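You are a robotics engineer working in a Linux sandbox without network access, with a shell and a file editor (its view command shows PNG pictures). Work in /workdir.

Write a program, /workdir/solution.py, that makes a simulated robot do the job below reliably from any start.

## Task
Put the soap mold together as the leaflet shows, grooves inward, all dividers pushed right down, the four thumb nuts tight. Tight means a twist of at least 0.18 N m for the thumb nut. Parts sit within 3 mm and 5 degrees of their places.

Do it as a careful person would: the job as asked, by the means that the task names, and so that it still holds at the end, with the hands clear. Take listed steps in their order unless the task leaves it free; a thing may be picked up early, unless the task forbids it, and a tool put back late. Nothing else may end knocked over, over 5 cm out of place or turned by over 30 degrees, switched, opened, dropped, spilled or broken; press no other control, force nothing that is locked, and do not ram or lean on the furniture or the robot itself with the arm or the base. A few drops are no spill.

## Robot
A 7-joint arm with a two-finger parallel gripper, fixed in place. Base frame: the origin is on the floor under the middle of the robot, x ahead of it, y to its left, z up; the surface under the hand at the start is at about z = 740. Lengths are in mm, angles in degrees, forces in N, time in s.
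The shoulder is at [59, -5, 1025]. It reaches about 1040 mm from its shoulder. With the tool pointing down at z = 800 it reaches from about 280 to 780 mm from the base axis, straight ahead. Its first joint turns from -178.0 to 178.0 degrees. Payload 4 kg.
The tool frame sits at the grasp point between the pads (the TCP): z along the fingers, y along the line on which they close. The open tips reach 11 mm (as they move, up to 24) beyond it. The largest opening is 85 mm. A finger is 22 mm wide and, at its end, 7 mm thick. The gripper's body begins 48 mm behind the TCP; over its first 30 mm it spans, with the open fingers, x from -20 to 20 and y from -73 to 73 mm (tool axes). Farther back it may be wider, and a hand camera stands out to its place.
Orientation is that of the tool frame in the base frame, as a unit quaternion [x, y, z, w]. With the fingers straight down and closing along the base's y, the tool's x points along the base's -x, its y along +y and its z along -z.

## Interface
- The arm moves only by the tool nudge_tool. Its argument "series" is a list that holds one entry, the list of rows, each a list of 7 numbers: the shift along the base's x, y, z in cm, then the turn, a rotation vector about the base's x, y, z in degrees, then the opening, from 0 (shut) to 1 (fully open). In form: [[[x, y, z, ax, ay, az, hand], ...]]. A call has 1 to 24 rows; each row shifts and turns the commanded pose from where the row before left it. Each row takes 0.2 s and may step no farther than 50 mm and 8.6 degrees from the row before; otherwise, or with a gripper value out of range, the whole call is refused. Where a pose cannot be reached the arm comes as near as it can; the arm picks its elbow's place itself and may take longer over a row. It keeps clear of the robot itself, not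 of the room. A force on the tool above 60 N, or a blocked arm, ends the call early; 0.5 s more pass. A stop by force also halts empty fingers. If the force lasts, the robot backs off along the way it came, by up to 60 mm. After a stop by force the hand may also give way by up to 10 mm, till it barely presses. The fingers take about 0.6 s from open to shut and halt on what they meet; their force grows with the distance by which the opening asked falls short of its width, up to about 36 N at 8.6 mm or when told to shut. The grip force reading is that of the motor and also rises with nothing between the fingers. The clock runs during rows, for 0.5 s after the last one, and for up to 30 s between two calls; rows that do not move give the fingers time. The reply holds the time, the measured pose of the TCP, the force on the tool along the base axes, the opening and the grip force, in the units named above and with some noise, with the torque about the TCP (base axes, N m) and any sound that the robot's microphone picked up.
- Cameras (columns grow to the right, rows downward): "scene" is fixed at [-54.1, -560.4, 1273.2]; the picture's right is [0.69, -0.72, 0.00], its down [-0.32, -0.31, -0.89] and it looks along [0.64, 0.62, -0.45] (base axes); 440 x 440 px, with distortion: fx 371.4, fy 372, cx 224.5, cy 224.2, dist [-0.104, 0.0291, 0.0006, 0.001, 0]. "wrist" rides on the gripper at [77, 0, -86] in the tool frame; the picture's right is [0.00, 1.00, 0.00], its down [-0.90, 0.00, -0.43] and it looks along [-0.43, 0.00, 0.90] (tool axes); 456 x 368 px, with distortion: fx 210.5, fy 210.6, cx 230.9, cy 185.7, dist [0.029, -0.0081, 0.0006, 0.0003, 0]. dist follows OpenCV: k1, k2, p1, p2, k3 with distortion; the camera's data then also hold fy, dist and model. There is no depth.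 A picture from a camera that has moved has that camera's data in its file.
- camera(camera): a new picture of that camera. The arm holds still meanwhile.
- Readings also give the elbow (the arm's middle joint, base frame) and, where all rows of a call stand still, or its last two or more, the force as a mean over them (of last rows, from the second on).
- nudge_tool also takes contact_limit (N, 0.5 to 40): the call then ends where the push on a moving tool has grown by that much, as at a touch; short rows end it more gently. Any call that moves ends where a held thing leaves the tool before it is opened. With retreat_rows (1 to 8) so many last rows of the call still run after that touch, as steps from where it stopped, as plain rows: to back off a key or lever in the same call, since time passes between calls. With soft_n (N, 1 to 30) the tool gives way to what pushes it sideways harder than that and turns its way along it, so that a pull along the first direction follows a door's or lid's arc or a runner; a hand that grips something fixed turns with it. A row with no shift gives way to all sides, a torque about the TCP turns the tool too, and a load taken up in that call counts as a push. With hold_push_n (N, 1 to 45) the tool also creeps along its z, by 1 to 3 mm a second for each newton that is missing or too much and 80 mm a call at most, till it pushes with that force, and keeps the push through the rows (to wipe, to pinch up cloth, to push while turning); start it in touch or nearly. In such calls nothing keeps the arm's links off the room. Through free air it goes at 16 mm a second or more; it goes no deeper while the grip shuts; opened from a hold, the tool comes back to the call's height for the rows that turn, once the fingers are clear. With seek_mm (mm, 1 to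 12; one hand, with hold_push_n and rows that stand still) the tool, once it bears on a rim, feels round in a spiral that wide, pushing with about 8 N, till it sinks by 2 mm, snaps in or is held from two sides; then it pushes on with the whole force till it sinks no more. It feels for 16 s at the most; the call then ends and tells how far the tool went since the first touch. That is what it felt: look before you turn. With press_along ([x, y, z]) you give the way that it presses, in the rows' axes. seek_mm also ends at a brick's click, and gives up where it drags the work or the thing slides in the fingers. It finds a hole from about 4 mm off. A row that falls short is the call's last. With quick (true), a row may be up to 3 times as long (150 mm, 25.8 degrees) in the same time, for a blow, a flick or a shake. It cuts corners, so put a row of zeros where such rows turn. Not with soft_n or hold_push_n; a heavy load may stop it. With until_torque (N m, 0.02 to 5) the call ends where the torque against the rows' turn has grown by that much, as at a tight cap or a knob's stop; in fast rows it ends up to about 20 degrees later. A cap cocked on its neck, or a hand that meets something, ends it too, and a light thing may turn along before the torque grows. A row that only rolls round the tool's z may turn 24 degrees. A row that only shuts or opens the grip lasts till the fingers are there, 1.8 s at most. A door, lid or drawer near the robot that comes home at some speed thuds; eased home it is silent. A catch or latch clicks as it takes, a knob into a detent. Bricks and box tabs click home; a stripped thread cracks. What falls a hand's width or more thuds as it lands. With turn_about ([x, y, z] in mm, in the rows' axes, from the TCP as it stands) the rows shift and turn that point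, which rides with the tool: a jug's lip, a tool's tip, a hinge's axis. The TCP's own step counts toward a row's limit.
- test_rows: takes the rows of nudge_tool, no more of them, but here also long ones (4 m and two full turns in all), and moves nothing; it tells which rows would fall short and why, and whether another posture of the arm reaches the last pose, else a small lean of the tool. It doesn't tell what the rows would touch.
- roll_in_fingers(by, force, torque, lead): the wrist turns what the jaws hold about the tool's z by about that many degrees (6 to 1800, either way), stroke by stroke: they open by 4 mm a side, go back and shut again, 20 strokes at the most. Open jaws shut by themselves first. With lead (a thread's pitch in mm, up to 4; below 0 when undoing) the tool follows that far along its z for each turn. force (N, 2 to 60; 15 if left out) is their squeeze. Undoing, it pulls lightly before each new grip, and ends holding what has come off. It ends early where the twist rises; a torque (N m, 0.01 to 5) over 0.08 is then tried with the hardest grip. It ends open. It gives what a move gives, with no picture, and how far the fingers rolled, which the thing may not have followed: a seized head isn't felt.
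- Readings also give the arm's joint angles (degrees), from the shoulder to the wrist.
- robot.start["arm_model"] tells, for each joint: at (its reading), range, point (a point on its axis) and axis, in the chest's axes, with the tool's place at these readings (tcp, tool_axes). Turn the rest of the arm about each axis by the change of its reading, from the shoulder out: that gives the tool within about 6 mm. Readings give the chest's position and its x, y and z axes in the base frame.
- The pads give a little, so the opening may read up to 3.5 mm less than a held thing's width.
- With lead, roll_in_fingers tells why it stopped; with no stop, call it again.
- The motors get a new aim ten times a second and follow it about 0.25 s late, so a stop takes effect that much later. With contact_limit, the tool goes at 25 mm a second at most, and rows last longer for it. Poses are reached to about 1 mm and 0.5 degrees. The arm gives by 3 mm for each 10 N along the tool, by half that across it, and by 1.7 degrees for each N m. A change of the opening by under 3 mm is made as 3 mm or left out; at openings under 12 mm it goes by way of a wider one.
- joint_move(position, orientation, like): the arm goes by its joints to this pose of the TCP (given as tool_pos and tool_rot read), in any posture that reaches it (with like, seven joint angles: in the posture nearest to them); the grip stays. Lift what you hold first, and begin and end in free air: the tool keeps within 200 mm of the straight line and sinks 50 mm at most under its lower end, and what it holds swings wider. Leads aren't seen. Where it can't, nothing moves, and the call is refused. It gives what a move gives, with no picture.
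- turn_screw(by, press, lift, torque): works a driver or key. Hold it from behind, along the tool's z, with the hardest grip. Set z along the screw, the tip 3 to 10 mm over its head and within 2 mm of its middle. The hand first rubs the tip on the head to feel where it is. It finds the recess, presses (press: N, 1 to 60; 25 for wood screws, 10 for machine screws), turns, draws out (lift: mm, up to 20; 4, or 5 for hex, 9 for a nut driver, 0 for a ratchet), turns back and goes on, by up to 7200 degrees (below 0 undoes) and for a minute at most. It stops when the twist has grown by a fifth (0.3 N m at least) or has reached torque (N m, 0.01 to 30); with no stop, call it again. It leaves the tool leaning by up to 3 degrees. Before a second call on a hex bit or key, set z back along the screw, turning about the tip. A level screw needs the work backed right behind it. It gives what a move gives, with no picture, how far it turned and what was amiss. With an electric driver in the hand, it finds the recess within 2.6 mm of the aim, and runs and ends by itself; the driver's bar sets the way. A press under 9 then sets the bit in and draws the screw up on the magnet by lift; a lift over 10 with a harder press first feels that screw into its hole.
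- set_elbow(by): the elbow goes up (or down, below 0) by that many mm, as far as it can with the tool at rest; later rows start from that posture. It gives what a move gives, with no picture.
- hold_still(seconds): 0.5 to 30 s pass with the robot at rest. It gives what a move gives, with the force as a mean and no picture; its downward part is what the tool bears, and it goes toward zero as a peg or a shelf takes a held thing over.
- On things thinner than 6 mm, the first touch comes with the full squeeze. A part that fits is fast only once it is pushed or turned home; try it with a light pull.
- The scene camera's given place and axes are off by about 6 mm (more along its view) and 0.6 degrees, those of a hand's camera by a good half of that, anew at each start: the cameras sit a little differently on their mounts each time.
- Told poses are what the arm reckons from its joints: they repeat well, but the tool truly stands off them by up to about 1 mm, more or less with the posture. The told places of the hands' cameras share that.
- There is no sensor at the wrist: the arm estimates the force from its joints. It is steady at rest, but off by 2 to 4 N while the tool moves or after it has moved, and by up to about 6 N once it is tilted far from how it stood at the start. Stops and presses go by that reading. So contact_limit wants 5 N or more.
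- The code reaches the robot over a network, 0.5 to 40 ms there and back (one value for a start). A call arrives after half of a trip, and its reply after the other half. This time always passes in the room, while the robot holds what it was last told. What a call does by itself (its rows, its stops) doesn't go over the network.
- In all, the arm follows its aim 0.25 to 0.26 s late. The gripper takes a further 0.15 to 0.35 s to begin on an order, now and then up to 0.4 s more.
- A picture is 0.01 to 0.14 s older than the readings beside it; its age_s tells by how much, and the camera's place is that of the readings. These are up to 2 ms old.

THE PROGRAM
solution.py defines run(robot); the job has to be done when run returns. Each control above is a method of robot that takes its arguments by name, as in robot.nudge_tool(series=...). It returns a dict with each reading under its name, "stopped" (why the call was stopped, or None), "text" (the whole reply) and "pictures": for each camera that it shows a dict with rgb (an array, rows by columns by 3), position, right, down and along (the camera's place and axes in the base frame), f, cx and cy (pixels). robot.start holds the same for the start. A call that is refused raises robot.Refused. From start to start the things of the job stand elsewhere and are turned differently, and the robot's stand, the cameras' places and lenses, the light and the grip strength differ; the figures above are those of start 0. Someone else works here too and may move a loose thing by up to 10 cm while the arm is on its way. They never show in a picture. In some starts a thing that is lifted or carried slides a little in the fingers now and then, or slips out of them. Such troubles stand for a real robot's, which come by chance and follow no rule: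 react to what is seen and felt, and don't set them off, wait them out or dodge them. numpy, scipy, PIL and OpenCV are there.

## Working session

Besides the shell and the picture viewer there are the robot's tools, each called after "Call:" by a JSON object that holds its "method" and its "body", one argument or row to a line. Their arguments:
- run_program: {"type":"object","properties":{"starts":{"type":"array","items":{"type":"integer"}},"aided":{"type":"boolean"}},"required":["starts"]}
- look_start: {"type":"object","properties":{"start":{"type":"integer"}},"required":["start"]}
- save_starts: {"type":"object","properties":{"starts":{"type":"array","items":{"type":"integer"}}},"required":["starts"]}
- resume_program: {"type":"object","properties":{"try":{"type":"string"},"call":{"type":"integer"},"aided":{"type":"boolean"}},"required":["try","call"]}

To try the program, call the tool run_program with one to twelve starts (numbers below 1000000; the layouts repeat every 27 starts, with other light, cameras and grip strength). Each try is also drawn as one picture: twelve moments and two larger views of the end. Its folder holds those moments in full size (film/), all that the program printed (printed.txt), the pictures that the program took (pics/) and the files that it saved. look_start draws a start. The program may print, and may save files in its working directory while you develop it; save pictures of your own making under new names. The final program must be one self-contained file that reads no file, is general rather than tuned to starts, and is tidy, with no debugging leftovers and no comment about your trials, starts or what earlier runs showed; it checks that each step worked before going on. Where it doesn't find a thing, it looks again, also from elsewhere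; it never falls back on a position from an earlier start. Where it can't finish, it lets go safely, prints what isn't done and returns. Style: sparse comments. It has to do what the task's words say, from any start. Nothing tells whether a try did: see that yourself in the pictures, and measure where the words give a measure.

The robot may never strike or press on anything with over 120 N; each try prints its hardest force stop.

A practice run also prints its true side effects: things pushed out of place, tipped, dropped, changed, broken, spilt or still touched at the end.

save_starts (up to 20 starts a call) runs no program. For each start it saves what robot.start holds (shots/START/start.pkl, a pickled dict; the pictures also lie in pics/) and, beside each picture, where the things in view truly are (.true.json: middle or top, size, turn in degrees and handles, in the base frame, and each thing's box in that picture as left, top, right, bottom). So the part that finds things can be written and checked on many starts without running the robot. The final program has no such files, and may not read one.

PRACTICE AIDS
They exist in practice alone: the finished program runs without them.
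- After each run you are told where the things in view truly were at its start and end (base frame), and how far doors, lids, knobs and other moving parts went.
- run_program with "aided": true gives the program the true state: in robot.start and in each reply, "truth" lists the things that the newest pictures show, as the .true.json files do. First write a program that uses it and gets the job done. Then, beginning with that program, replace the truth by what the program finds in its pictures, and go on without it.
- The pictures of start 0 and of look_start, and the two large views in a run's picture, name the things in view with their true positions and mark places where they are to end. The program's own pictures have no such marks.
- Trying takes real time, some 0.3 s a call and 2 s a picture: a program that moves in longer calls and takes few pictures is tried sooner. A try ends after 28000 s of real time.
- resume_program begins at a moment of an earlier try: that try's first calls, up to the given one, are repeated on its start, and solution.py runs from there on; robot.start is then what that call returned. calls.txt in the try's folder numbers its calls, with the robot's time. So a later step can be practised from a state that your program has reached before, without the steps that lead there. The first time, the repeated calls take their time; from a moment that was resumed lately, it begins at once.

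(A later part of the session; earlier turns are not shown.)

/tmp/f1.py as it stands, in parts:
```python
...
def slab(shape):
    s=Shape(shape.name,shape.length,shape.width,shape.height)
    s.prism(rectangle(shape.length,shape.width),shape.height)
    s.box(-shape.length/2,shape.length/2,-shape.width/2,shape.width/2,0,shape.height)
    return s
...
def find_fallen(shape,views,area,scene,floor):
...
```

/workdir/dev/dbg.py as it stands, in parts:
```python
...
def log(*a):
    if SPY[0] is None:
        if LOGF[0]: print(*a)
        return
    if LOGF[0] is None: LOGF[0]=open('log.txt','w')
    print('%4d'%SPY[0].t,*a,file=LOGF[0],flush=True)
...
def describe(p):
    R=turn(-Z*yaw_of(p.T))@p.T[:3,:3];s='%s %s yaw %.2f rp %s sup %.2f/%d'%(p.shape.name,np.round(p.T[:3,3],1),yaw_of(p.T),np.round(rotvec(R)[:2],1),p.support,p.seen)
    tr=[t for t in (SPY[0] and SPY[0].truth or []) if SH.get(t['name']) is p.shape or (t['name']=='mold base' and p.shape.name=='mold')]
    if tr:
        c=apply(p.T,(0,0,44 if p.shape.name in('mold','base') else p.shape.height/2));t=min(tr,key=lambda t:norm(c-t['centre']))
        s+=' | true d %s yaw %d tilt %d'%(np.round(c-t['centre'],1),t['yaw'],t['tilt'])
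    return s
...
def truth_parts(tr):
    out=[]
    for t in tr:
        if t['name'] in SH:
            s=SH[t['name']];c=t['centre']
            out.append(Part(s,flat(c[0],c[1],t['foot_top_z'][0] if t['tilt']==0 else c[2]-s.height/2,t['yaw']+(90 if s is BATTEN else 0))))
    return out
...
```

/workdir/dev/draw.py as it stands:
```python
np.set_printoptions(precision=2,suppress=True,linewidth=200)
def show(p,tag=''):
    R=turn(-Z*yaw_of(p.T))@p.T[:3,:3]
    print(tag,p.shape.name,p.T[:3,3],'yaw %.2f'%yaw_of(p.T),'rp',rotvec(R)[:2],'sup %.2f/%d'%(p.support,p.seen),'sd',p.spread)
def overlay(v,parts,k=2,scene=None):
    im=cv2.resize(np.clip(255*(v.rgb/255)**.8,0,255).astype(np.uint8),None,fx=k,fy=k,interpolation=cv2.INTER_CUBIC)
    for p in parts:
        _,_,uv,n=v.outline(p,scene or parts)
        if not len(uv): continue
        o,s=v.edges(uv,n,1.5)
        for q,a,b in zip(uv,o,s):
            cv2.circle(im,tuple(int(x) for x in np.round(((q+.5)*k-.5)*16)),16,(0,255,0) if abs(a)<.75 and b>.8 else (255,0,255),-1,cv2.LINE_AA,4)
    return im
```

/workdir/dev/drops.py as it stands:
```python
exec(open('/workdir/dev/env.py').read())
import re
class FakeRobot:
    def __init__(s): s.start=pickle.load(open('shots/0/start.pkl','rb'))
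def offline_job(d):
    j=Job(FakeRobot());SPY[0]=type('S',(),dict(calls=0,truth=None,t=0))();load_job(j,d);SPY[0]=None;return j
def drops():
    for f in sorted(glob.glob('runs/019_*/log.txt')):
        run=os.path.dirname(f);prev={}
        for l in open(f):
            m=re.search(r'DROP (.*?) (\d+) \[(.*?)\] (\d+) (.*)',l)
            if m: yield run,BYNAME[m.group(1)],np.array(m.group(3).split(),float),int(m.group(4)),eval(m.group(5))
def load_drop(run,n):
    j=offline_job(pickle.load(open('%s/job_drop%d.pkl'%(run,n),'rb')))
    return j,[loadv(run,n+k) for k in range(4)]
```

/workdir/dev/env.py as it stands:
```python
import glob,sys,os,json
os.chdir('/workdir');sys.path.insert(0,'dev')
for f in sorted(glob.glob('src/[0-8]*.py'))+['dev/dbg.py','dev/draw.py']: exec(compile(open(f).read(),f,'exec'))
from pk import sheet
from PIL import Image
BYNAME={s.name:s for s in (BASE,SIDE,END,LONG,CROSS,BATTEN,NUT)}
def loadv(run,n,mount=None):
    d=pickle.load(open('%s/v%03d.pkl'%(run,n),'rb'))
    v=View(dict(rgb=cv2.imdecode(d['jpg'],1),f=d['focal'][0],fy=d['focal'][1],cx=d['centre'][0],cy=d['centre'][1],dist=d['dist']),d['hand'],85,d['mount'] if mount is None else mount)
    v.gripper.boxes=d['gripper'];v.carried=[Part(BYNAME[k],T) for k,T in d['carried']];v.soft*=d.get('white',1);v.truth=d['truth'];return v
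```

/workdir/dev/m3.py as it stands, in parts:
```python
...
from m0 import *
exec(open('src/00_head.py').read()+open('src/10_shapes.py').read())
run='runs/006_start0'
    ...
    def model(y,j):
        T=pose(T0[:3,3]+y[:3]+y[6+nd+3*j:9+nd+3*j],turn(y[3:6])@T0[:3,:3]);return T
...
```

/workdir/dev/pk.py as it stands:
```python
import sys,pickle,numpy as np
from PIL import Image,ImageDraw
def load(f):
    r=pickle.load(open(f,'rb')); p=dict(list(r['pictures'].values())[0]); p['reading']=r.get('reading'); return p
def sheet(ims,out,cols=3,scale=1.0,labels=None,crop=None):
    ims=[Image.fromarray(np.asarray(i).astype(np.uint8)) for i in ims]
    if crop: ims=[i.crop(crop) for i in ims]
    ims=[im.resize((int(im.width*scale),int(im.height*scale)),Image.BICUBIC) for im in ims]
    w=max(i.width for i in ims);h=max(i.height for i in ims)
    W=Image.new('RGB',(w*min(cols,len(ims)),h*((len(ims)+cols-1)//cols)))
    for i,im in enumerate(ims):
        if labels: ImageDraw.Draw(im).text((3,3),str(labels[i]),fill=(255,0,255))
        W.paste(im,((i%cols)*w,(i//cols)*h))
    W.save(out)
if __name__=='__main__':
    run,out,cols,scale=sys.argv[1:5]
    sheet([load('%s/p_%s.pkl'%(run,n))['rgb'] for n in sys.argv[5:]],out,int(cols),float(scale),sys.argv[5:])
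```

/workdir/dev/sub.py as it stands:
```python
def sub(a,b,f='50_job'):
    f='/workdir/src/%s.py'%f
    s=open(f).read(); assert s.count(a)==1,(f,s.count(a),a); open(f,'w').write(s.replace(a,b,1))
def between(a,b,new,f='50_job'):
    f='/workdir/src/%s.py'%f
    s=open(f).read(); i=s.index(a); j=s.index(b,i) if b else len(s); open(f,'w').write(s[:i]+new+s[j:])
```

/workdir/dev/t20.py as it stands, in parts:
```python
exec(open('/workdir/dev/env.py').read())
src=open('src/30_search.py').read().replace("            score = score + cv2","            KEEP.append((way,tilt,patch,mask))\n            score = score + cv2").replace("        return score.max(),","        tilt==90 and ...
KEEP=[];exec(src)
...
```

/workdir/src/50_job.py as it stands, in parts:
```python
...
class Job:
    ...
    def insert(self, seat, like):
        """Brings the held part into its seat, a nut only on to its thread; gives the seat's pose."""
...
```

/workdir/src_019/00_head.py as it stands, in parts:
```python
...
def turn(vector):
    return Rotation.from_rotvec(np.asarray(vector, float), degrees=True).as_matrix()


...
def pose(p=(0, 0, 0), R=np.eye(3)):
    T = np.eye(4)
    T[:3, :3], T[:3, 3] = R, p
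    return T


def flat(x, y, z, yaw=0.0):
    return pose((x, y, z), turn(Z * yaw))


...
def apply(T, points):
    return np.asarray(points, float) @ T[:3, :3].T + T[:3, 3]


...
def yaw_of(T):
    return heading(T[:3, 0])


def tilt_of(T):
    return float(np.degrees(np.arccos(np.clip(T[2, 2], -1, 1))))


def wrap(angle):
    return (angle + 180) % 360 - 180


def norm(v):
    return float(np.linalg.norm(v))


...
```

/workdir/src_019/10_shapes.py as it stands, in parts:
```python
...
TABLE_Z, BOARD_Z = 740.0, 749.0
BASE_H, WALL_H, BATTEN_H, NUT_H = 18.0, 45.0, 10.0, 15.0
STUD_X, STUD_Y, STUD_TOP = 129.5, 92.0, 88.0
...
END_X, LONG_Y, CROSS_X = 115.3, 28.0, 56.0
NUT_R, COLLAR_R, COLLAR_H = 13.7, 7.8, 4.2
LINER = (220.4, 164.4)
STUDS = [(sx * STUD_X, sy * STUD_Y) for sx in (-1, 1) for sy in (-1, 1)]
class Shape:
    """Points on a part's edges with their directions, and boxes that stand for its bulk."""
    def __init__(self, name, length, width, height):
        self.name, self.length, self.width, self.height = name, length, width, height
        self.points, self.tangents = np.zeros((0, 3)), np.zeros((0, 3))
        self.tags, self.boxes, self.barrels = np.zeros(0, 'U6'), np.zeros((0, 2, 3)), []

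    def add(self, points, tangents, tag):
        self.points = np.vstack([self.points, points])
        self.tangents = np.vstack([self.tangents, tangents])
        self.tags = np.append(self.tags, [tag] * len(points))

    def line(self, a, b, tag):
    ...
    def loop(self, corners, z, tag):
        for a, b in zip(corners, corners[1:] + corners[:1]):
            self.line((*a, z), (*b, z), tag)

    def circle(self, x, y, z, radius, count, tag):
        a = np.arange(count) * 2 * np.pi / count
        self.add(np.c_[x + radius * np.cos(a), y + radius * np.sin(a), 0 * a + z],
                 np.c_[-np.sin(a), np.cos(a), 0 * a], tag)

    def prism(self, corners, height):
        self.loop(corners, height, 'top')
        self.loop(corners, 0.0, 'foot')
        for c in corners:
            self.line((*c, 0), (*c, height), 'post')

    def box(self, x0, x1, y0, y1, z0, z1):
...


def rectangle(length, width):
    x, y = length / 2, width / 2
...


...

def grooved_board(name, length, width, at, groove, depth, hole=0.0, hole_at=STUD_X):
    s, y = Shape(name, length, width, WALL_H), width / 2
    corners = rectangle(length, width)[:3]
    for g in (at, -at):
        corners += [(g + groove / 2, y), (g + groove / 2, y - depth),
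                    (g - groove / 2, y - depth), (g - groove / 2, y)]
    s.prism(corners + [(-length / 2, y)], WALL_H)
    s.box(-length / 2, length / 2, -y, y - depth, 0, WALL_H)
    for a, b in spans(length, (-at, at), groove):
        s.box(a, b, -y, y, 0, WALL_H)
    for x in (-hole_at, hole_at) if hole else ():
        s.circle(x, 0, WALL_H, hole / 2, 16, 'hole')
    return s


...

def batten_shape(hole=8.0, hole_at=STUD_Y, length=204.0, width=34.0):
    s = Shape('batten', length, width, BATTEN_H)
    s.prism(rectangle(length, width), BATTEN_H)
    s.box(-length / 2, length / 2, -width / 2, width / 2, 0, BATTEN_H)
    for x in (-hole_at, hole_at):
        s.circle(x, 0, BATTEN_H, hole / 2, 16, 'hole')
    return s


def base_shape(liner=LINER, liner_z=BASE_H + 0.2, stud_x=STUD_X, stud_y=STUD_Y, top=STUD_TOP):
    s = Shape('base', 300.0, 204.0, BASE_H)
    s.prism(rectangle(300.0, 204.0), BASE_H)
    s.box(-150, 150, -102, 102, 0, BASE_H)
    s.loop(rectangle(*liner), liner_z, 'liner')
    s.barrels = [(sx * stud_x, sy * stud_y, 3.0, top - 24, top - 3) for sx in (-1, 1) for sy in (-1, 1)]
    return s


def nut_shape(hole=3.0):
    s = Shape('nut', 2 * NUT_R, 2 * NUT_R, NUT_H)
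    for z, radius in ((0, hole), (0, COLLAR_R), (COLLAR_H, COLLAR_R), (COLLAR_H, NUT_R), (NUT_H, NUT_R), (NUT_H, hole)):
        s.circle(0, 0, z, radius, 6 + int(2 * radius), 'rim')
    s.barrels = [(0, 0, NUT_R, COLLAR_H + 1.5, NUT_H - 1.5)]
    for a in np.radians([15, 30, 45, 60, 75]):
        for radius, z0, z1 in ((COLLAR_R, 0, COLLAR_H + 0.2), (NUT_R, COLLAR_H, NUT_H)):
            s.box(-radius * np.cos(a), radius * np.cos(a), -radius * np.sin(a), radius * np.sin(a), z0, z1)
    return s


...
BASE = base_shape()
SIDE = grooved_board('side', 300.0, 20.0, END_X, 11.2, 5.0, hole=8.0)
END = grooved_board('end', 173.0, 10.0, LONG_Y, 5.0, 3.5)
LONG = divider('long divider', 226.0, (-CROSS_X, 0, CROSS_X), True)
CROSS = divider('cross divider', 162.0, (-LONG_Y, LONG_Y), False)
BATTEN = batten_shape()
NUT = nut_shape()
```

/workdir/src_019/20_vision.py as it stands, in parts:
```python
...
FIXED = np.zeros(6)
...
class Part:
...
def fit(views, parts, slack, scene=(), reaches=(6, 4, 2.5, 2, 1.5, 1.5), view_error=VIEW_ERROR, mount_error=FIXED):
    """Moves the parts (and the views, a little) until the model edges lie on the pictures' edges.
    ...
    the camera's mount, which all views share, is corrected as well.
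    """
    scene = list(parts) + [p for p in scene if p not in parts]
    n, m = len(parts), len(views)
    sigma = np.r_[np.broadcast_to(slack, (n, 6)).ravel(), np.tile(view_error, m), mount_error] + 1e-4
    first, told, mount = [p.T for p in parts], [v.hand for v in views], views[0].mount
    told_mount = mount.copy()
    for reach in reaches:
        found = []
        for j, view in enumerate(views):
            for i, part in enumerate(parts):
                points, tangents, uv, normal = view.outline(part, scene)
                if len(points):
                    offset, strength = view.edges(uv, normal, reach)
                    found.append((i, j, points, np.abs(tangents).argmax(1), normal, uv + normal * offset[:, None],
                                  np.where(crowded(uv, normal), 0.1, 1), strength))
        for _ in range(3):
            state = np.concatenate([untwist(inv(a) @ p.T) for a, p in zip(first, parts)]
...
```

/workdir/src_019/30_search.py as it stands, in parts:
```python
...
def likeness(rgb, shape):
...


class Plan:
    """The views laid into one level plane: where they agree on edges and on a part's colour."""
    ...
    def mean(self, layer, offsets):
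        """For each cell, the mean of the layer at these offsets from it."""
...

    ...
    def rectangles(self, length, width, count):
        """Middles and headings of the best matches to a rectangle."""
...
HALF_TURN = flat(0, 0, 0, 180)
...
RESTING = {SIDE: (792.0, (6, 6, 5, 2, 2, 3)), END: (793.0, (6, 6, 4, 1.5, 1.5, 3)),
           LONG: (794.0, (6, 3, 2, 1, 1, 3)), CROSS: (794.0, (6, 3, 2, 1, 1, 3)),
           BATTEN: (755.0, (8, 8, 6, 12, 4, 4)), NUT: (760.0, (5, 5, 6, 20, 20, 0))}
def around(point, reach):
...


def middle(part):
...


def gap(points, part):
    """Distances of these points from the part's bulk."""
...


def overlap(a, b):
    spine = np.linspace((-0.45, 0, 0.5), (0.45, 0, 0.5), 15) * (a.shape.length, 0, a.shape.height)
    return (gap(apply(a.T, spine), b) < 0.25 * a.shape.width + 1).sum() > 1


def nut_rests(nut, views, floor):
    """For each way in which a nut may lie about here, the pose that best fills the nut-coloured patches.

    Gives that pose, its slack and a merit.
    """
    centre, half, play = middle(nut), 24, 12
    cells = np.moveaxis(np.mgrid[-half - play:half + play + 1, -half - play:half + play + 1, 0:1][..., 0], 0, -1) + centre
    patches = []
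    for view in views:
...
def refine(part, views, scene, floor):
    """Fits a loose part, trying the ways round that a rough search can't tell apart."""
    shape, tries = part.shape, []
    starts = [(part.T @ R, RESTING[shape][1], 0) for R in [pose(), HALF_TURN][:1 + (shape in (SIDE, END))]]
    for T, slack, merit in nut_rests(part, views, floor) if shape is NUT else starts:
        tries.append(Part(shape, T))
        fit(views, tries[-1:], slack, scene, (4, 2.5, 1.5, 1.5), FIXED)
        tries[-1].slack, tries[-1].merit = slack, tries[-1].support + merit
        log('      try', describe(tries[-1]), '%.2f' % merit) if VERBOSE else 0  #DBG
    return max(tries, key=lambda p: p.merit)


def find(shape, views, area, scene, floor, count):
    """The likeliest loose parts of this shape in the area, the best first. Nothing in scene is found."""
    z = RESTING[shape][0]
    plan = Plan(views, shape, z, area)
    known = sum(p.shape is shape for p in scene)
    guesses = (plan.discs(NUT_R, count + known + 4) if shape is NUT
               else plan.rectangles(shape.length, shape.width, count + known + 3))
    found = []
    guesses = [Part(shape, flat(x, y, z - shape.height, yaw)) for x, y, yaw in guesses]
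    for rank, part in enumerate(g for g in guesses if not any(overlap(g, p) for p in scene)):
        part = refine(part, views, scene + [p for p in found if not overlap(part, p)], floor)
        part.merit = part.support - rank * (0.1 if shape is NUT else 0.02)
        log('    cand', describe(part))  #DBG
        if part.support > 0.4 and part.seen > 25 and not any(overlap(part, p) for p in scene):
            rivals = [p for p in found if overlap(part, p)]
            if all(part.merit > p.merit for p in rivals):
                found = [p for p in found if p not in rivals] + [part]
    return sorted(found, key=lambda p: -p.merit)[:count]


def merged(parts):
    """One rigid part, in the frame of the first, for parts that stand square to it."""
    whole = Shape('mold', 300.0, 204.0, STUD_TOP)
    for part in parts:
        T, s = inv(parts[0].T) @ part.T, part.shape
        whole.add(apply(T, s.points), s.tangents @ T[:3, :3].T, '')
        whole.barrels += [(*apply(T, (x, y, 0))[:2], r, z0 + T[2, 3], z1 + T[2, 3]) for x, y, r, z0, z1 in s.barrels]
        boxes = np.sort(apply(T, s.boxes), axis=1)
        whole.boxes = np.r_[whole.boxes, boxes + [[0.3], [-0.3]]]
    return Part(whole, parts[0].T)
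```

View /workdir/v/a.png

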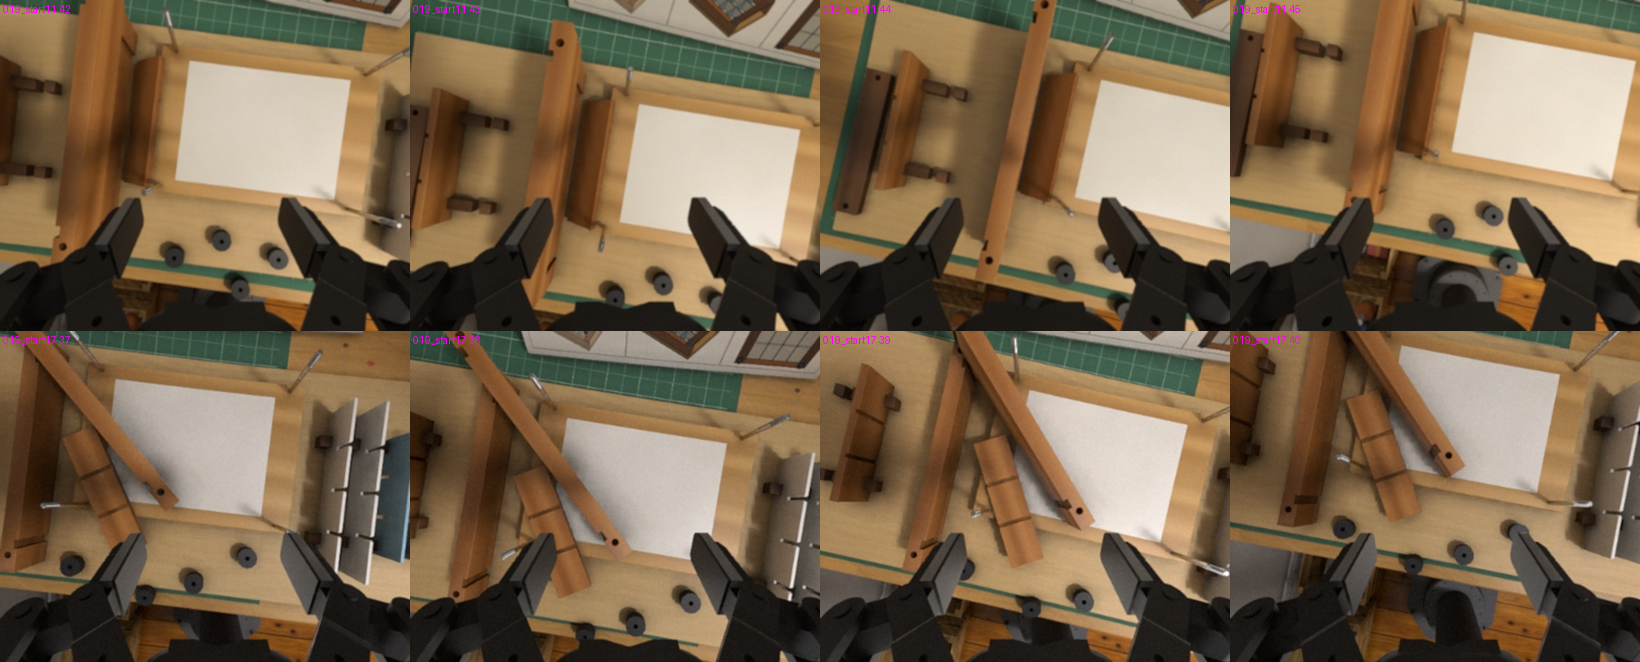

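```bash
cd /workdir && cat > /tmp/ed2.py <<'E'
import sys; sys.path.insert(0,'/workdir/dev')
from sub import sub,between
# shapes
between("def batten_shape(","def base_shape(",'''def slab(name, length, width, height):
    s = Shape(name, length, width, height)
    s.prism(rectangle(length, width), height)
    s.box(-length / 2, length / 2, -width / 2, width / 2, 0, height)
    return s


def batten_shape():
    s = slab('batten', 204.0, 34.0, BATTEN_H)
    for x in (-STUD_Y, STUD_Y):
        s.circle(x, 0, BATTEN_H, HOLE_R, 16, 'hole')
    return s


''','10_shapes')
between("def base_shape(","def nut_shape(",'''def base_shape():
    s = slab('base', 300.0, 204.0, BASE_H)
    s.loop(rectangle(*LINER), BASE_H + 0.2, 'liner')
    s.barrels = [(x, y, 3.0, STUD_TOP - 24, STUD_TOP - 3) for x, y in STUDS]
    return s


''','10_shapes')
sub("NUT_R, COLLAR_R, COLLAR_H = 13.7, 7.8, 4.2","HOLE_R, NUT_R, COLLAR_R, COLLAR_H = 4.0, 13.7, 7.8, 4.2",'10_shapes')
sub("depth, hole=0.0, hole_at=STUD_X):","depth, holes=()):",'10_shapes')
sub("""    for x in (-hole_at, hole_at) if hole else ():
        s.circle(x, 0, WALL_H, hole / 2, 16, 'hole')""","""    for x in holes:
        s.circle(x, 0, WALL_H, HOLE_R, 16, 'hole')""",'10_shapes')
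sub("11.2, 5.0, hole=8.0)","11.2, 5.0, (-STUD_X, STUD_X))",'10_shapes')
import re
f='/workdir/src/10_shapes.py';s=open(f).read()
s=re.sub(r", '(top|foot|post|hole|rim|liner)'( if upward else '(top|foot)')?\)",")",s)
s=s.replace(", tag)",")").replace("        self.tags = np.append(self.tags, [tag] * len(points))\n","")
s=s.replace("self.tags, self.boxes, self.barrels = np.zeros(0, 'U6'), np.zeros((0, 2, 3)), []","self.boxes, self.barrels = np.zeros((0, 2, 3)), []")
open(f,'w').write(s)
sub("s.tangents @ T[:3, :3].T, '')","s.tangents @ T[:3, :3].T)",'30_search')
# search
between("def overlap(a, b):","def nut_rests(",'''def spine(part):
    return apply(part.T, np.linspace((-0.45, 0, 0.5), (0.45, 0, 0.5), 15) * (part.shape.length, 0, part.shape.height))


def overlap(a, b):
    return (gap(spine(a) + 3 * Z, b) < 0.25 * a.shape.width + 1).sum() > 1


def fallen(part):
    return part.shape is not NUT and tilt_of(part.T) > 20


def about_middle(shape, vector):
    return pose(Z * shape.height / 2, turn(vector)) @ flat(0, 0, -shape.height / 2)


def ways_round(part):
    """The poses of a part that differ only in where its grooves or slots are."""
    turns = {SIDE: [Z], END: [Z], LONG: [X], CROSS: [X]}.get(part.shape, [])
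    return [part.T] + [part.T @ about_middle(part.shape, 180 * axis) for axis in turns]


''','30_search')
sub("""    starts = [(part.T @ R, RESTING[shape][1], 0) for R in [pose(), HALF_TURN][:1 + (shape in (SIDE, END))]]
""","""    slack = RESTING[shape][1] if tilt_of(part.T) < 3 or shape is BATTEN else (5, 5, 5, 6, 4, 4)
    starts = [(T, slack, -0.1 * (tilt_of(T) > 150)) for T in ways_round(part)]
""",'30_search')
between("def find(shape","    z = RESTING",'''def find_fallen(shape, views, area, scene):
    """The likeliest part of this shape in the area, in whatever way it has come to lie; may be none."""
    plain, size = slab(shape.name, shape.length, shape.width, shape.height), (0, shape.width, shape.height)

    def fitted(model, T, slack, reaches):
        part = Part(model, T)
        fit(views, [part], slack, scene, reaches, FIXED)
        colours = np.vstack([v.colours(spine(part), scene) for v in views] + [np.zeros((1, 3), np.float32)])
        if apply(part.T, model.points)[:, 2].min() > TABLE_Z - 4 and not any(overlap(part, p) for p in scene):
            part.merit = (part.support * np.sqrt(min(1, part.seen / (1.5 * shape.length + 60)))
                          * min(1, 0.4 + likeness(colours[None], shape).mean()))
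        return part

    tries = []
    for z in (755, 770, 790, 810, 830):
        plan = Plan(views, shape, z, area)
        for rolls in ((90, 50, -50), (0, 30, -30)):
            for x, y, yaw in plan.rectangles(shape.length, np.abs(turn(X * max(rolls[0], 20))[1]) @ size, 3):
                for roll, pitch in product(rolls, (0, -13, 13) if z > 760 else (0,)):
                    T = flat(x, y, z - 0.4 * np.abs(turn(X * roll)[2]) @ size - shape.height / 2, yaw)
                    T = T @ about_middle(shape, Y * pitch) @ about_middle(shape, X * roll)
                    tries.append(fitted(plain, T, (10, 10, 10, 20, 8, 8), (9, 6, 4, 2.5, 1.5)))
    if not tries:
        return []
    best = Part(shape, max(tries, key=lambda p: p.merit).T)
    if tilt_of(best.T) > 90:
        best.T = best.T @ about_middle(shape, 180 * X)
    best = max((fitted(shape, T @ flat(x, 0, 0), (10, 5, 5, 6, 4, 4), (6, 4, 2.5, 1.5, 1.5))
                for T in ways_round(best) for x in (0, -14, 14, -28, 28)), key=lambda p: p.merit)
    log('    fallen', describe(best), '%.2f' % best.merit)  #DBG
    return [best] if best.merit > 0.45 else []


def find(shape, views, area, scene, floor, count, any_way=False):
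    """The likeliest loose parts of this shape in the area, the best first. Nothing in scene is found."""
''','30_search')
between("    found = []\n    guesses = [Part","def merged(",'''    guesses = [Part(shape, flat(x, y, z - shape.height, yaw)) for x, y, yaw in guesses]
    found = []

    def admit(part):
        rivals = [p for p in found if overlap(part, p) or overlap(p, part)]
        if all(part.merit > p.merit for p in rivals):
            found[:] = [p for p in found if p not in rivals] + [part]

    for rank, part in enumerate(g for g in guesses if not any(overlap(g, p) for p in scene)):
        part = refine(part, views, scene + [p for p in found if not overlap(part, p)], floor)
        part.merit = part.support - rank * (0.1 if shape is NUT else 0.02)
        log('    cand', describe(part))  #DBG
        if part.support > 0.4 and part.seen > 25 and not any(overlap(part, p) for p in scene):
            admit(part)
    sure = [p for p in found if p.support > 0.75]
    if any_way and shape is not NUT and len(sure) < count:
        for part in find_fallen(shape, views, area, scene + sure):
            admit(part)
    return sorted(found, key=lambda p: -p.merit)[:count]


''','30_search')
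E
python3 /tmp/ed2.py && git diff --stat 2>/dev/null; sed -n 12,110p src/10_shapes.py
cat > /tmp/f3.py <<'E'
exec(open('/workdir/dev/drops.py').read())
k,m=int(sys.argv[1]),int(sys.argv[2])
for i,(run,shape,at,n,truth) in enumerate(drops()):
    if i%m!=k: continue
    j,views=load_drop(run,n);t0=time.time()
    new=[t for t in truth if not any(norm(middle(p)-t[0])<10 for p in j.scene)]
    r=find(shape,views,around(at,200),j.scene,j.floor,1,True)
    if not r or not new: print(run[14:],n,shape.name[:5],'NONE',new,flush=True);continue
    p=r[0];t=min(new,key=lambda t:norm(middle(p)-t[0]));e=norm(middle(p)-t[0])
    print(run[14:],n,shape.name[:5],'OK ' if e<4 and abs(tilt_of(p.T)-t[2])<5 else 'BAD','e %.1f'%e,'tilt %.0f/%d yaw %.0f/%d'%(tilt_of(p.T),t[2],yaw_of(p.T),t[1]),'sup %.2f m %.2f'%(p.support,p.merit),'t %.0f'%(time.time()-t0),flush=True)
E
(python3 /tmp/f3.py 0 2 > /tmp/f0.txt &  python3 /tmp/f3.py 1 2 > /tmp/f1.txt; wait); sort -n /tmp/f0.txt /tmp/f1.txt
```

```text
STUDS = [(sx * STUD_X, sy * STUD_Y) for sx in (-1, 1) for sy in (-1, 1)]


class Shape:
    """Points on a part's edges with their directions, and boxes that stand for its bulk."""

    def __init__(self, name, length, width, height):
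        self.name, self.length, self.width, self.height = name, length, width, height
        self.points, self.tangents = np.zeros((0, 3)), np.zeros((0, 3))
        self.boxes, self.barrels = np.zeros((0, 2, 3)), []

    def add(self, points, tangents):
        self.points = np.vstack([self.points, points])
        self.tangents = np.vstack([self.tangents, tangents])

    def line(self, a, b):
        a, b = np.array(a, float), np.array(b, float)
        size = norm(b - a)
        count = max(2, int(size / 2 if size < 12 else 3 + size / 5))
        margin = min(1.5, 0.35 * size) / size
        self.add(a + np.linspace(margin, 1 - margin, count)[:, None] * (b - a),
                 np.tile((b - a) / size, (count, 1)))

    def loop(self, corners, z):
        for a, b in zip(corners, corners[1:] + corners[:1]):
            self.line((*a, z), (*b, z))

    def circle(self, x, y, z, radius, count):
        a = np.arange(count) * 2 * np.pi / count
        self.add(np.c_[x + radius * np.cos(a), y + radius * np.sin(a), 0 * a + z],
                 np.c_[-np.sin(a), np.cos(a), 0 * a])

    def prism(self, corners, height):
        self.loop(corners, height)
        self.loop(corners, 0.0)
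        for c in corners:
            self.line((*c, 0), (*c, height))

    def box(self, x0, x1, y0, y1, z0, z1):
        self.boxes = np.r_[self.boxes, [[[x0, y0, z0], [x1, y1, z1]]]]


def rectangle(length, width):
    x, y = length / 2, width / 2
    return [(-x, -y), (x, -y), (x, y), (-x, y)]


def spans(length, gaps, gap):
    cuts = [-length / 2] + [g + s * gap / 2 for g in gaps for s in (-1, 1)] + [length / 2]
    return list(zip(cuts[::2], cuts[1::2]))


def grooved_board(name, length, width, at, groove, depth, holes=()):
    s, y = Shape(name, length, width, WALL_H), width / 2
    corners = rectangle(length, width)[:3]
    for g in (at, -at):
        corners += [(g + groove / 2, y), (g + groove / 2, y - depth),
                    (g - groove / 2, y - depth), (g - groove / 2, y)]
    s.prism(corners + [(-length / 2, y)], WALL_H)
    s.box(-length / 2, length / 2, -y, y - depth, 0, WALL_H)
    for a, b in spans(length, (-at, at), groove):
        s.box(a, b, -y, y, 0, WALL_H)
    for x in holes:
        s.circle(x, 0, WALL_H, HOLE_R, 16)
    return s


def divider(name, length, slots, upward, slot=4.6, width=4.0):
    s, y, half = Shape(name, length, width, WALL_H), width / 2, WALL_H / 2
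    cut, whole = (WALL_H, 0.0) if upward else (0.0, WALL_H)
    s.loop(rectangle(length, width), whole)
    s.box(-length / 2, length / 2, -y, y, min(whole, half), max(whole, half))
    for a, b in spans(length, slots, slot):
        corners = [(a, -y), (b, -y), (b, y), (a, y)]
        s.loop(corners, cut)
        s.box(a, b, -y, y, 0, WALL_H)
        for c in corners:
            s.line((*c, cut), (*c, whole if abs(c[0]) == length / 2 else half))
    return s


def slab(name, length, width, height):
    s = Shape(name, length, width, height)
    s.prism(rectangle(length, width), height)
    s.box(-length / 2, length / 2, -width / 2, width / 2, 0, height)
    return s


def batten_shape():
    s = slab('batten', 204.0, 34.0, BATTEN_H)
    for x in (-STUD_Y, STUD_Y):
        s.circle(x, 0, BATTEN_H, HOLE_R, 16)
    return s


def base_shape():
    s = slab('base', 300.0, 204.0, BASE_H)
    s.loop(rectangle(*LINER), BASE_H + 0.2)
    s.barrels = [(x, y, 3.0, STUD_TOP - 24, STUD_TOP - 3) for x, y in STUDS]
3 50 long  OK  e 1.6 tilt 36/37 yaw 0/0 sup 0.78 m 0.78 t 16
3 57 long  OK  e 1.3 tilt 90/90 yaw -1/-2 sup 0.86 m 0.86 t 20
3 64 cross OK  e 2.0 tilt 3/3 yaw -1/-2 sup 0.77 m 0.77 t 0
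3 71 cross OK  e 2.6 tilt 5/5 yaw -1/-2 sup 0.84 m 0.82 t 1
3 78 cross OK  e 0.3 tilt 88/90 yaw 4/3 sup 0.78 m 0.78 t 17
5 109 long  OK  e 0.8 tilt 4/4 yaw 1/0 sup 0.63 m 0.63 t 13
5 116 long  OK  e 1.6 tilt 95/95 yaw 57/55 sup 0.78 m 0.78 t 18
5 123 cross OK  e 2.7 tilt 103/101 yaw 167/-14 sup 0.64 m 0.64 t 14
5 130 cross BAD e 4.3 tilt 3/7 yaw 4/2 sup 0.52 m 0.52 t 16
5 137 cross OK  e 1.6 tilt 101/101 yaw 167/-14 sup 0.77 m 0.77 t 16
6 102 cross OK  e 0.4 tilt 81/79 yaw 134/-45 sup 0.66 m 0.66 t 16
6 109 cross OK  e 0.5 tilt 1/0 yaw -0/0 sup 0.66 m 0.66 t 15
6 81 long  OK  e 1.1 tilt 90/90 yaw 19/20 sup 0.77 m 0.77 t 19
6 88 long  OK  e 0.2 tilt 90/90 yaw 41/42 sup 0.68 m 0.68 t 18
6 95 cross OK  e 1.0 tilt 81/80 yaw 8/9 sup 0.67 m 0.67 t 15
8 50 long  OK  e 0.7 tilt 92/90 yaw 10/10 sup 0.90 m 0.90 t 18
8 57 long  OK  e 1.2 tilt 3/3 yaw -0/0 sup 0.77 m 0.77 t 1
8 64 cross OK  e 1.0 tilt 91/90 yaw 176/-3 sup 0.71 m 0.71 t 18
8 71 cross OK  e 0.7 tilt 89/90 yaw -0/0 sup 0.78 m 0.78 t 19
8 78 cross OK  e 0.4 tilt 88/90 yaw 177/-3 sup 0.70 m 0.70 t 20
9 16 side OK  e 1.9 tilt 0/0 yaw -180/180 sup 0.86 m 0.86 t 1
9 23 side OK  e 0.5 tilt 26/26 yaw 50/50 sup 0.88 m 0.73 t 24
9 30 end OK  e 2.1 tilt 1/0 yaw -180/180 sup 0.86 m 0.86 t 1
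9 37 end OK  e 1.9 tilt 1/0 yaw 0/0 sup 0.85 m 0.85 t 1
9 44 long  OK  e 0.4 tilt 91/90 yaw 154/-26 sup 0.86 m 0.86 t 14
9 51 long  OK  e 0.6 tilt 90/90 yaw 154/-26 sup 0.72 m 0.72 t 18
9 58 cross OK  e 1.1 tilt 3/3 yaw 0/0 sup 0.91 m 0.91 t 0
9 65 cross OK  e 1.3 tilt 0/0 yaw 0/0 sup 0.83 m 0.83 t 0
9 72 cross OK  e 2.8 tilt 1/2 yaw 0/0 sup 0.74 m 0.74 t 18
11 16 side OK  e 1.5 tilt 0/0 yaw -179/-179 sup 0.84 m 0.84 t 1
11 42 end NONE [([699.0, 265.0, 765.0], -179.0, 58)]
11 49 end NONE [([699.0, 265.0, 765.0], -179.0, 58), ([696.0, 181.0, 789.0], 1.0, 0)]
11 56 long  OK  e 1.4 tilt 90/90 yaw 152/-28 sup 0.84 m 0.84 t 12
11 63 long  OK  e 1.4 tilt 1/3 yaw 1/1 sup 0.81 m 0.81 t 1
11 70 cross OK  e 1.9 tilt 3/3 yaw 1/1 sup 0.83 m 0.83 t 0
11 77 cross OK  e 0.5 tilt 91/93 yaw 2/2 sup 0.81 m 0.81 t 12
11 84 cross OK  e 0.8 tilt 2/3 yaw 1/1 sup 0.80 m 0.80 t 0
12 16 side OK  e 1.1 tilt 89/90 yaw -169/-169 sup 0.94 m 0.94 t 23
12 23 side OK  e 0.8 tilt 90/90 yaw -169/-169 sup 0.90 m 0.90 t 23
12 35 end OK  e 1.3 tilt 0/0 yaw -180/-180 sup 0.94 m 0.94 t 0
12 42 end OK  e 1.8 tilt 1/0 yaw -180/-180 sup 0.92 m 0.90 t 1
12 49 long  OK  e 0.3 tilt 91/90 yaw 152/-28 sup 0.89 m 0.89 t 14
12 56 long  OK  e 0.5 tilt 91/90 yaw 152/-28 sup 0.73 m 0.73 t 12
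12 63 cross OK  e 0.7 tilt 87/86 yaw 179/-1 sup 0.84 m 0.84 t 16
12 70 cross OK  e 1.5 tilt 93/94 yaw 0/0 sup 0.84 m 0.84 t 15
12 77 cross OK  e 2.1 tilt 0/0 yaw -0/0 sup 0.84 m 0.84 t 1
15 16 side OK  e 1.3 tilt 0/0 yaw 7/7 sup 0.85 m 0.85 t 1
15 23 side OK  e 1.7 tilt 1/0 yaw 7/7 sup 0.86 m 0.86 t 1
15 30 end OK  e 1.4 tilt 0/0 yaw 180/180 sup 0.84 m 0.84 t 1
15 37 end OK  e 1.5 tilt 1/0 yaw 180/180 sup 0.90 m 0.88 t 1
15 44 long  OK  e 1.1 tilt 0/0 yaw -1/0 sup 0.87 m 0.87 t 1
15 51 long  OK  e 0.5 tilt 3/3 yaw -0/0 sup 0.83 m 0.83 t 1
15 58 cross OK  e 1.8 tilt 0/0 yaw -0/0 sup 0.82 m 0.82 t 0
15 65 cross OK  e 1.8 tilt 0/0 yaw -0/0 sup 0.83 m 0.83 t 0
15 74 cross OK  e 0.6 tilt 1/0 yaw -0/0 sup 0.86 m 0.86 t 1
17 16 side OK  e 1.4 tilt 0/0 yaw -180/180 sup 0.87 m 0.87 t 1
17 23 side OK  e 0.8 tilt 8/8 yaw 45/45 sup 0.89 m 0.89 t 25
17 30 end OK  e 0.8 tilt 1/0 yaw -180/180 sup 0.86 m 0.86 t 1
17 37 end OK  e 0.8 tilt 90/90 yaw 30/30 sup 0.89 m 0.89 t 16
17 44 long  OK  e 1.0 tilt 1/0 yaw 0/0 sup 0.91 m 0.91 t 0
17 51 long  OK  e 0.5 tilt 0/0 yaw 0/0 sup 0.93 m 0.93 t 1
17 58 cross OK  e 1.0 tilt 94/90 yaw 11/11 sup 0.84 m 0.84 t 14
17 65 cross OK  e 3.1 tilt 0/0 yaw 0/0 sup 0.80 m 0.80 t 0
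17 72 cross OK  e 1.9 tilt 0/0 yaw 0/0 sup 0.75 m 0.75 t 1
```

```bash
cd /workdir && cat > /tmp/f4.py <<'E'
exec(open('/workdir/dev/env.py').read())
import re
def scene_of(v):
    return truth_parts(v.truth)
for f in sorted(glob.glob('runs/017_*/log.txt')+glob.glob('runs/020_*/log.txt')+glob.glob('runs/019_start[56]/log.txt')):
    run=os.path.dirname(f);last=[];out=[]
    for l in open(f):
        m=re.search(r'view (\d+)',l)
        if m: last=(last+[int(m.group(1))])[-2:]
        m=re.search(r'level (side|end) \[(.*?)\] yaw (\S+).*yaw (\S+) tilt',l)
        if m and len(out)<4:
            s=BYNAME[m.group(1)];p=np.array(m.group(2).split(),float);yaw=float(m.group(3))
            if abs(wrap(yaw-float(m.group(4))))>90: yaw+=180
            vs=[loadv(run,n) for n in last]
            scene=[q for q in scene_of(vs[0]) if norm(q.T[:2,3]-p[:2])>15]
            r=[]
            for T in ways_round(Part(s,flat(*p,yaw))):
                q=Part(s,T);fit(vs,[q],RESTING[s][1],scene,(4,2.5,1.5,1.5),FIXED);r.append(q.support)
            out.append('%s %.2f%+.2f'%(s.name[0],r[0],r[0]-r[1]))
    print(run[5:],*out)
E
python3 /tmp/f4.py
```

```text
017_start13 s 0.87+0.09 s 0.83+0.13 e 0.81+0.09 e 0.83+0.17
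017_start14 s 0.83+0.15 s 0.71+0.12 e 0.90+0.15 e 0.86+0.19
017_start16 s 0.85+0.09 s 0.81+0.15 e 0.77+0.11 e 0.80+0.15
017_start18 s 0.87+0.11 s 0.83+0.17 e 0.83+0.10 e 0.74+0.15
017_start19 s 0.82+0.14 s 0.77+0.18 e 0.79+0.19 e 0.79+0.15
017_start2 s 0.89+0.12 s 0.80+0.16 e 0.88+0.13 e 0.86+0.20
017_start20 s 0.93+0.11 s 0.83+0.19 e 0.91+0.12 e 0.83+0.11
017_start21 s 0.88+0.16 s 0.84+0.21 e 0.89+0.13 e 0.84+0.12
017_start4 s 0.85+0.14 s 0.85+0.22 e 0.80+0.15 e 0.76+0.18
017_start7 s 0.80+0.13 s 0.70+0.11 s 0.71+0.10 e 0.80+0.19
019_start5 s 0.56-0.03 s 0.54+0.06 s 0.65+0.09 e 0.86+0.11
019_start6 s 0.88+0.12 s 0.76+0.16 e 0.81+0.07 e 0.65+0.12
020_start18 s 0.87+0.11 s 0.92+0.20 e 0.88+0.13 e 0.92+0.09
020_start2 s 0.89+0.12 s 0.93+0.23 e 0.90+0.18 e 0.90+0.13
020_start20 s 0.94+0.10 s 0.98+0.17 e 0.91+0.16 e 0.88+0.12
020_start4 s 0.77+0.11 s 0.91+0.20 e 0.85+0.19 e 0.86+0.12
020_start5 s 0.88+0.14 s 0.83+0.06 e 0.94+0.15 e 0.82+0.10
020_start6 s 0.87+0.12 s 0.59-0.08 e 0.75+0.07 e 0.82+0.14
```

```bash
cd /workdir && wc -l src/*.py && ls dev
```

```text
   68 src/00_head.py
  147 src/10_shapes.py
  185 src/20_vision.py
  250 src/30_search.py
  142 src/40_arm.py
   72 src/45_grasp.py
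  845 src/50_job.py
 1709 total
a4.py
crop.py
dbg.py
draw.py
drops.py
e1.py
e10.py
e11.py
e2.py
e3.py
e4.py
e5.py
e6.py
e7.py
e8.py
e9.py
env.py
ev.sh
kin.py
last.sh
lib0.py
lib1.py
m0.py
m1.py
m2.py
m3.py
mk.sh
mkr.sh
mont.py
pk.py
plot.py
st.py
sub.py
t1.py
t10.py
t11.py
t12.py
t13.py
t14.py
t15.py
t16.py
t17.py
t18.py
t19.py
t2.py
t20.py
t21.py
t22.py
t23.py
t3.py
t4.py
t5.py
t6.py
t7.py
t8.py
t9.py
vw.py
x0.npy
```

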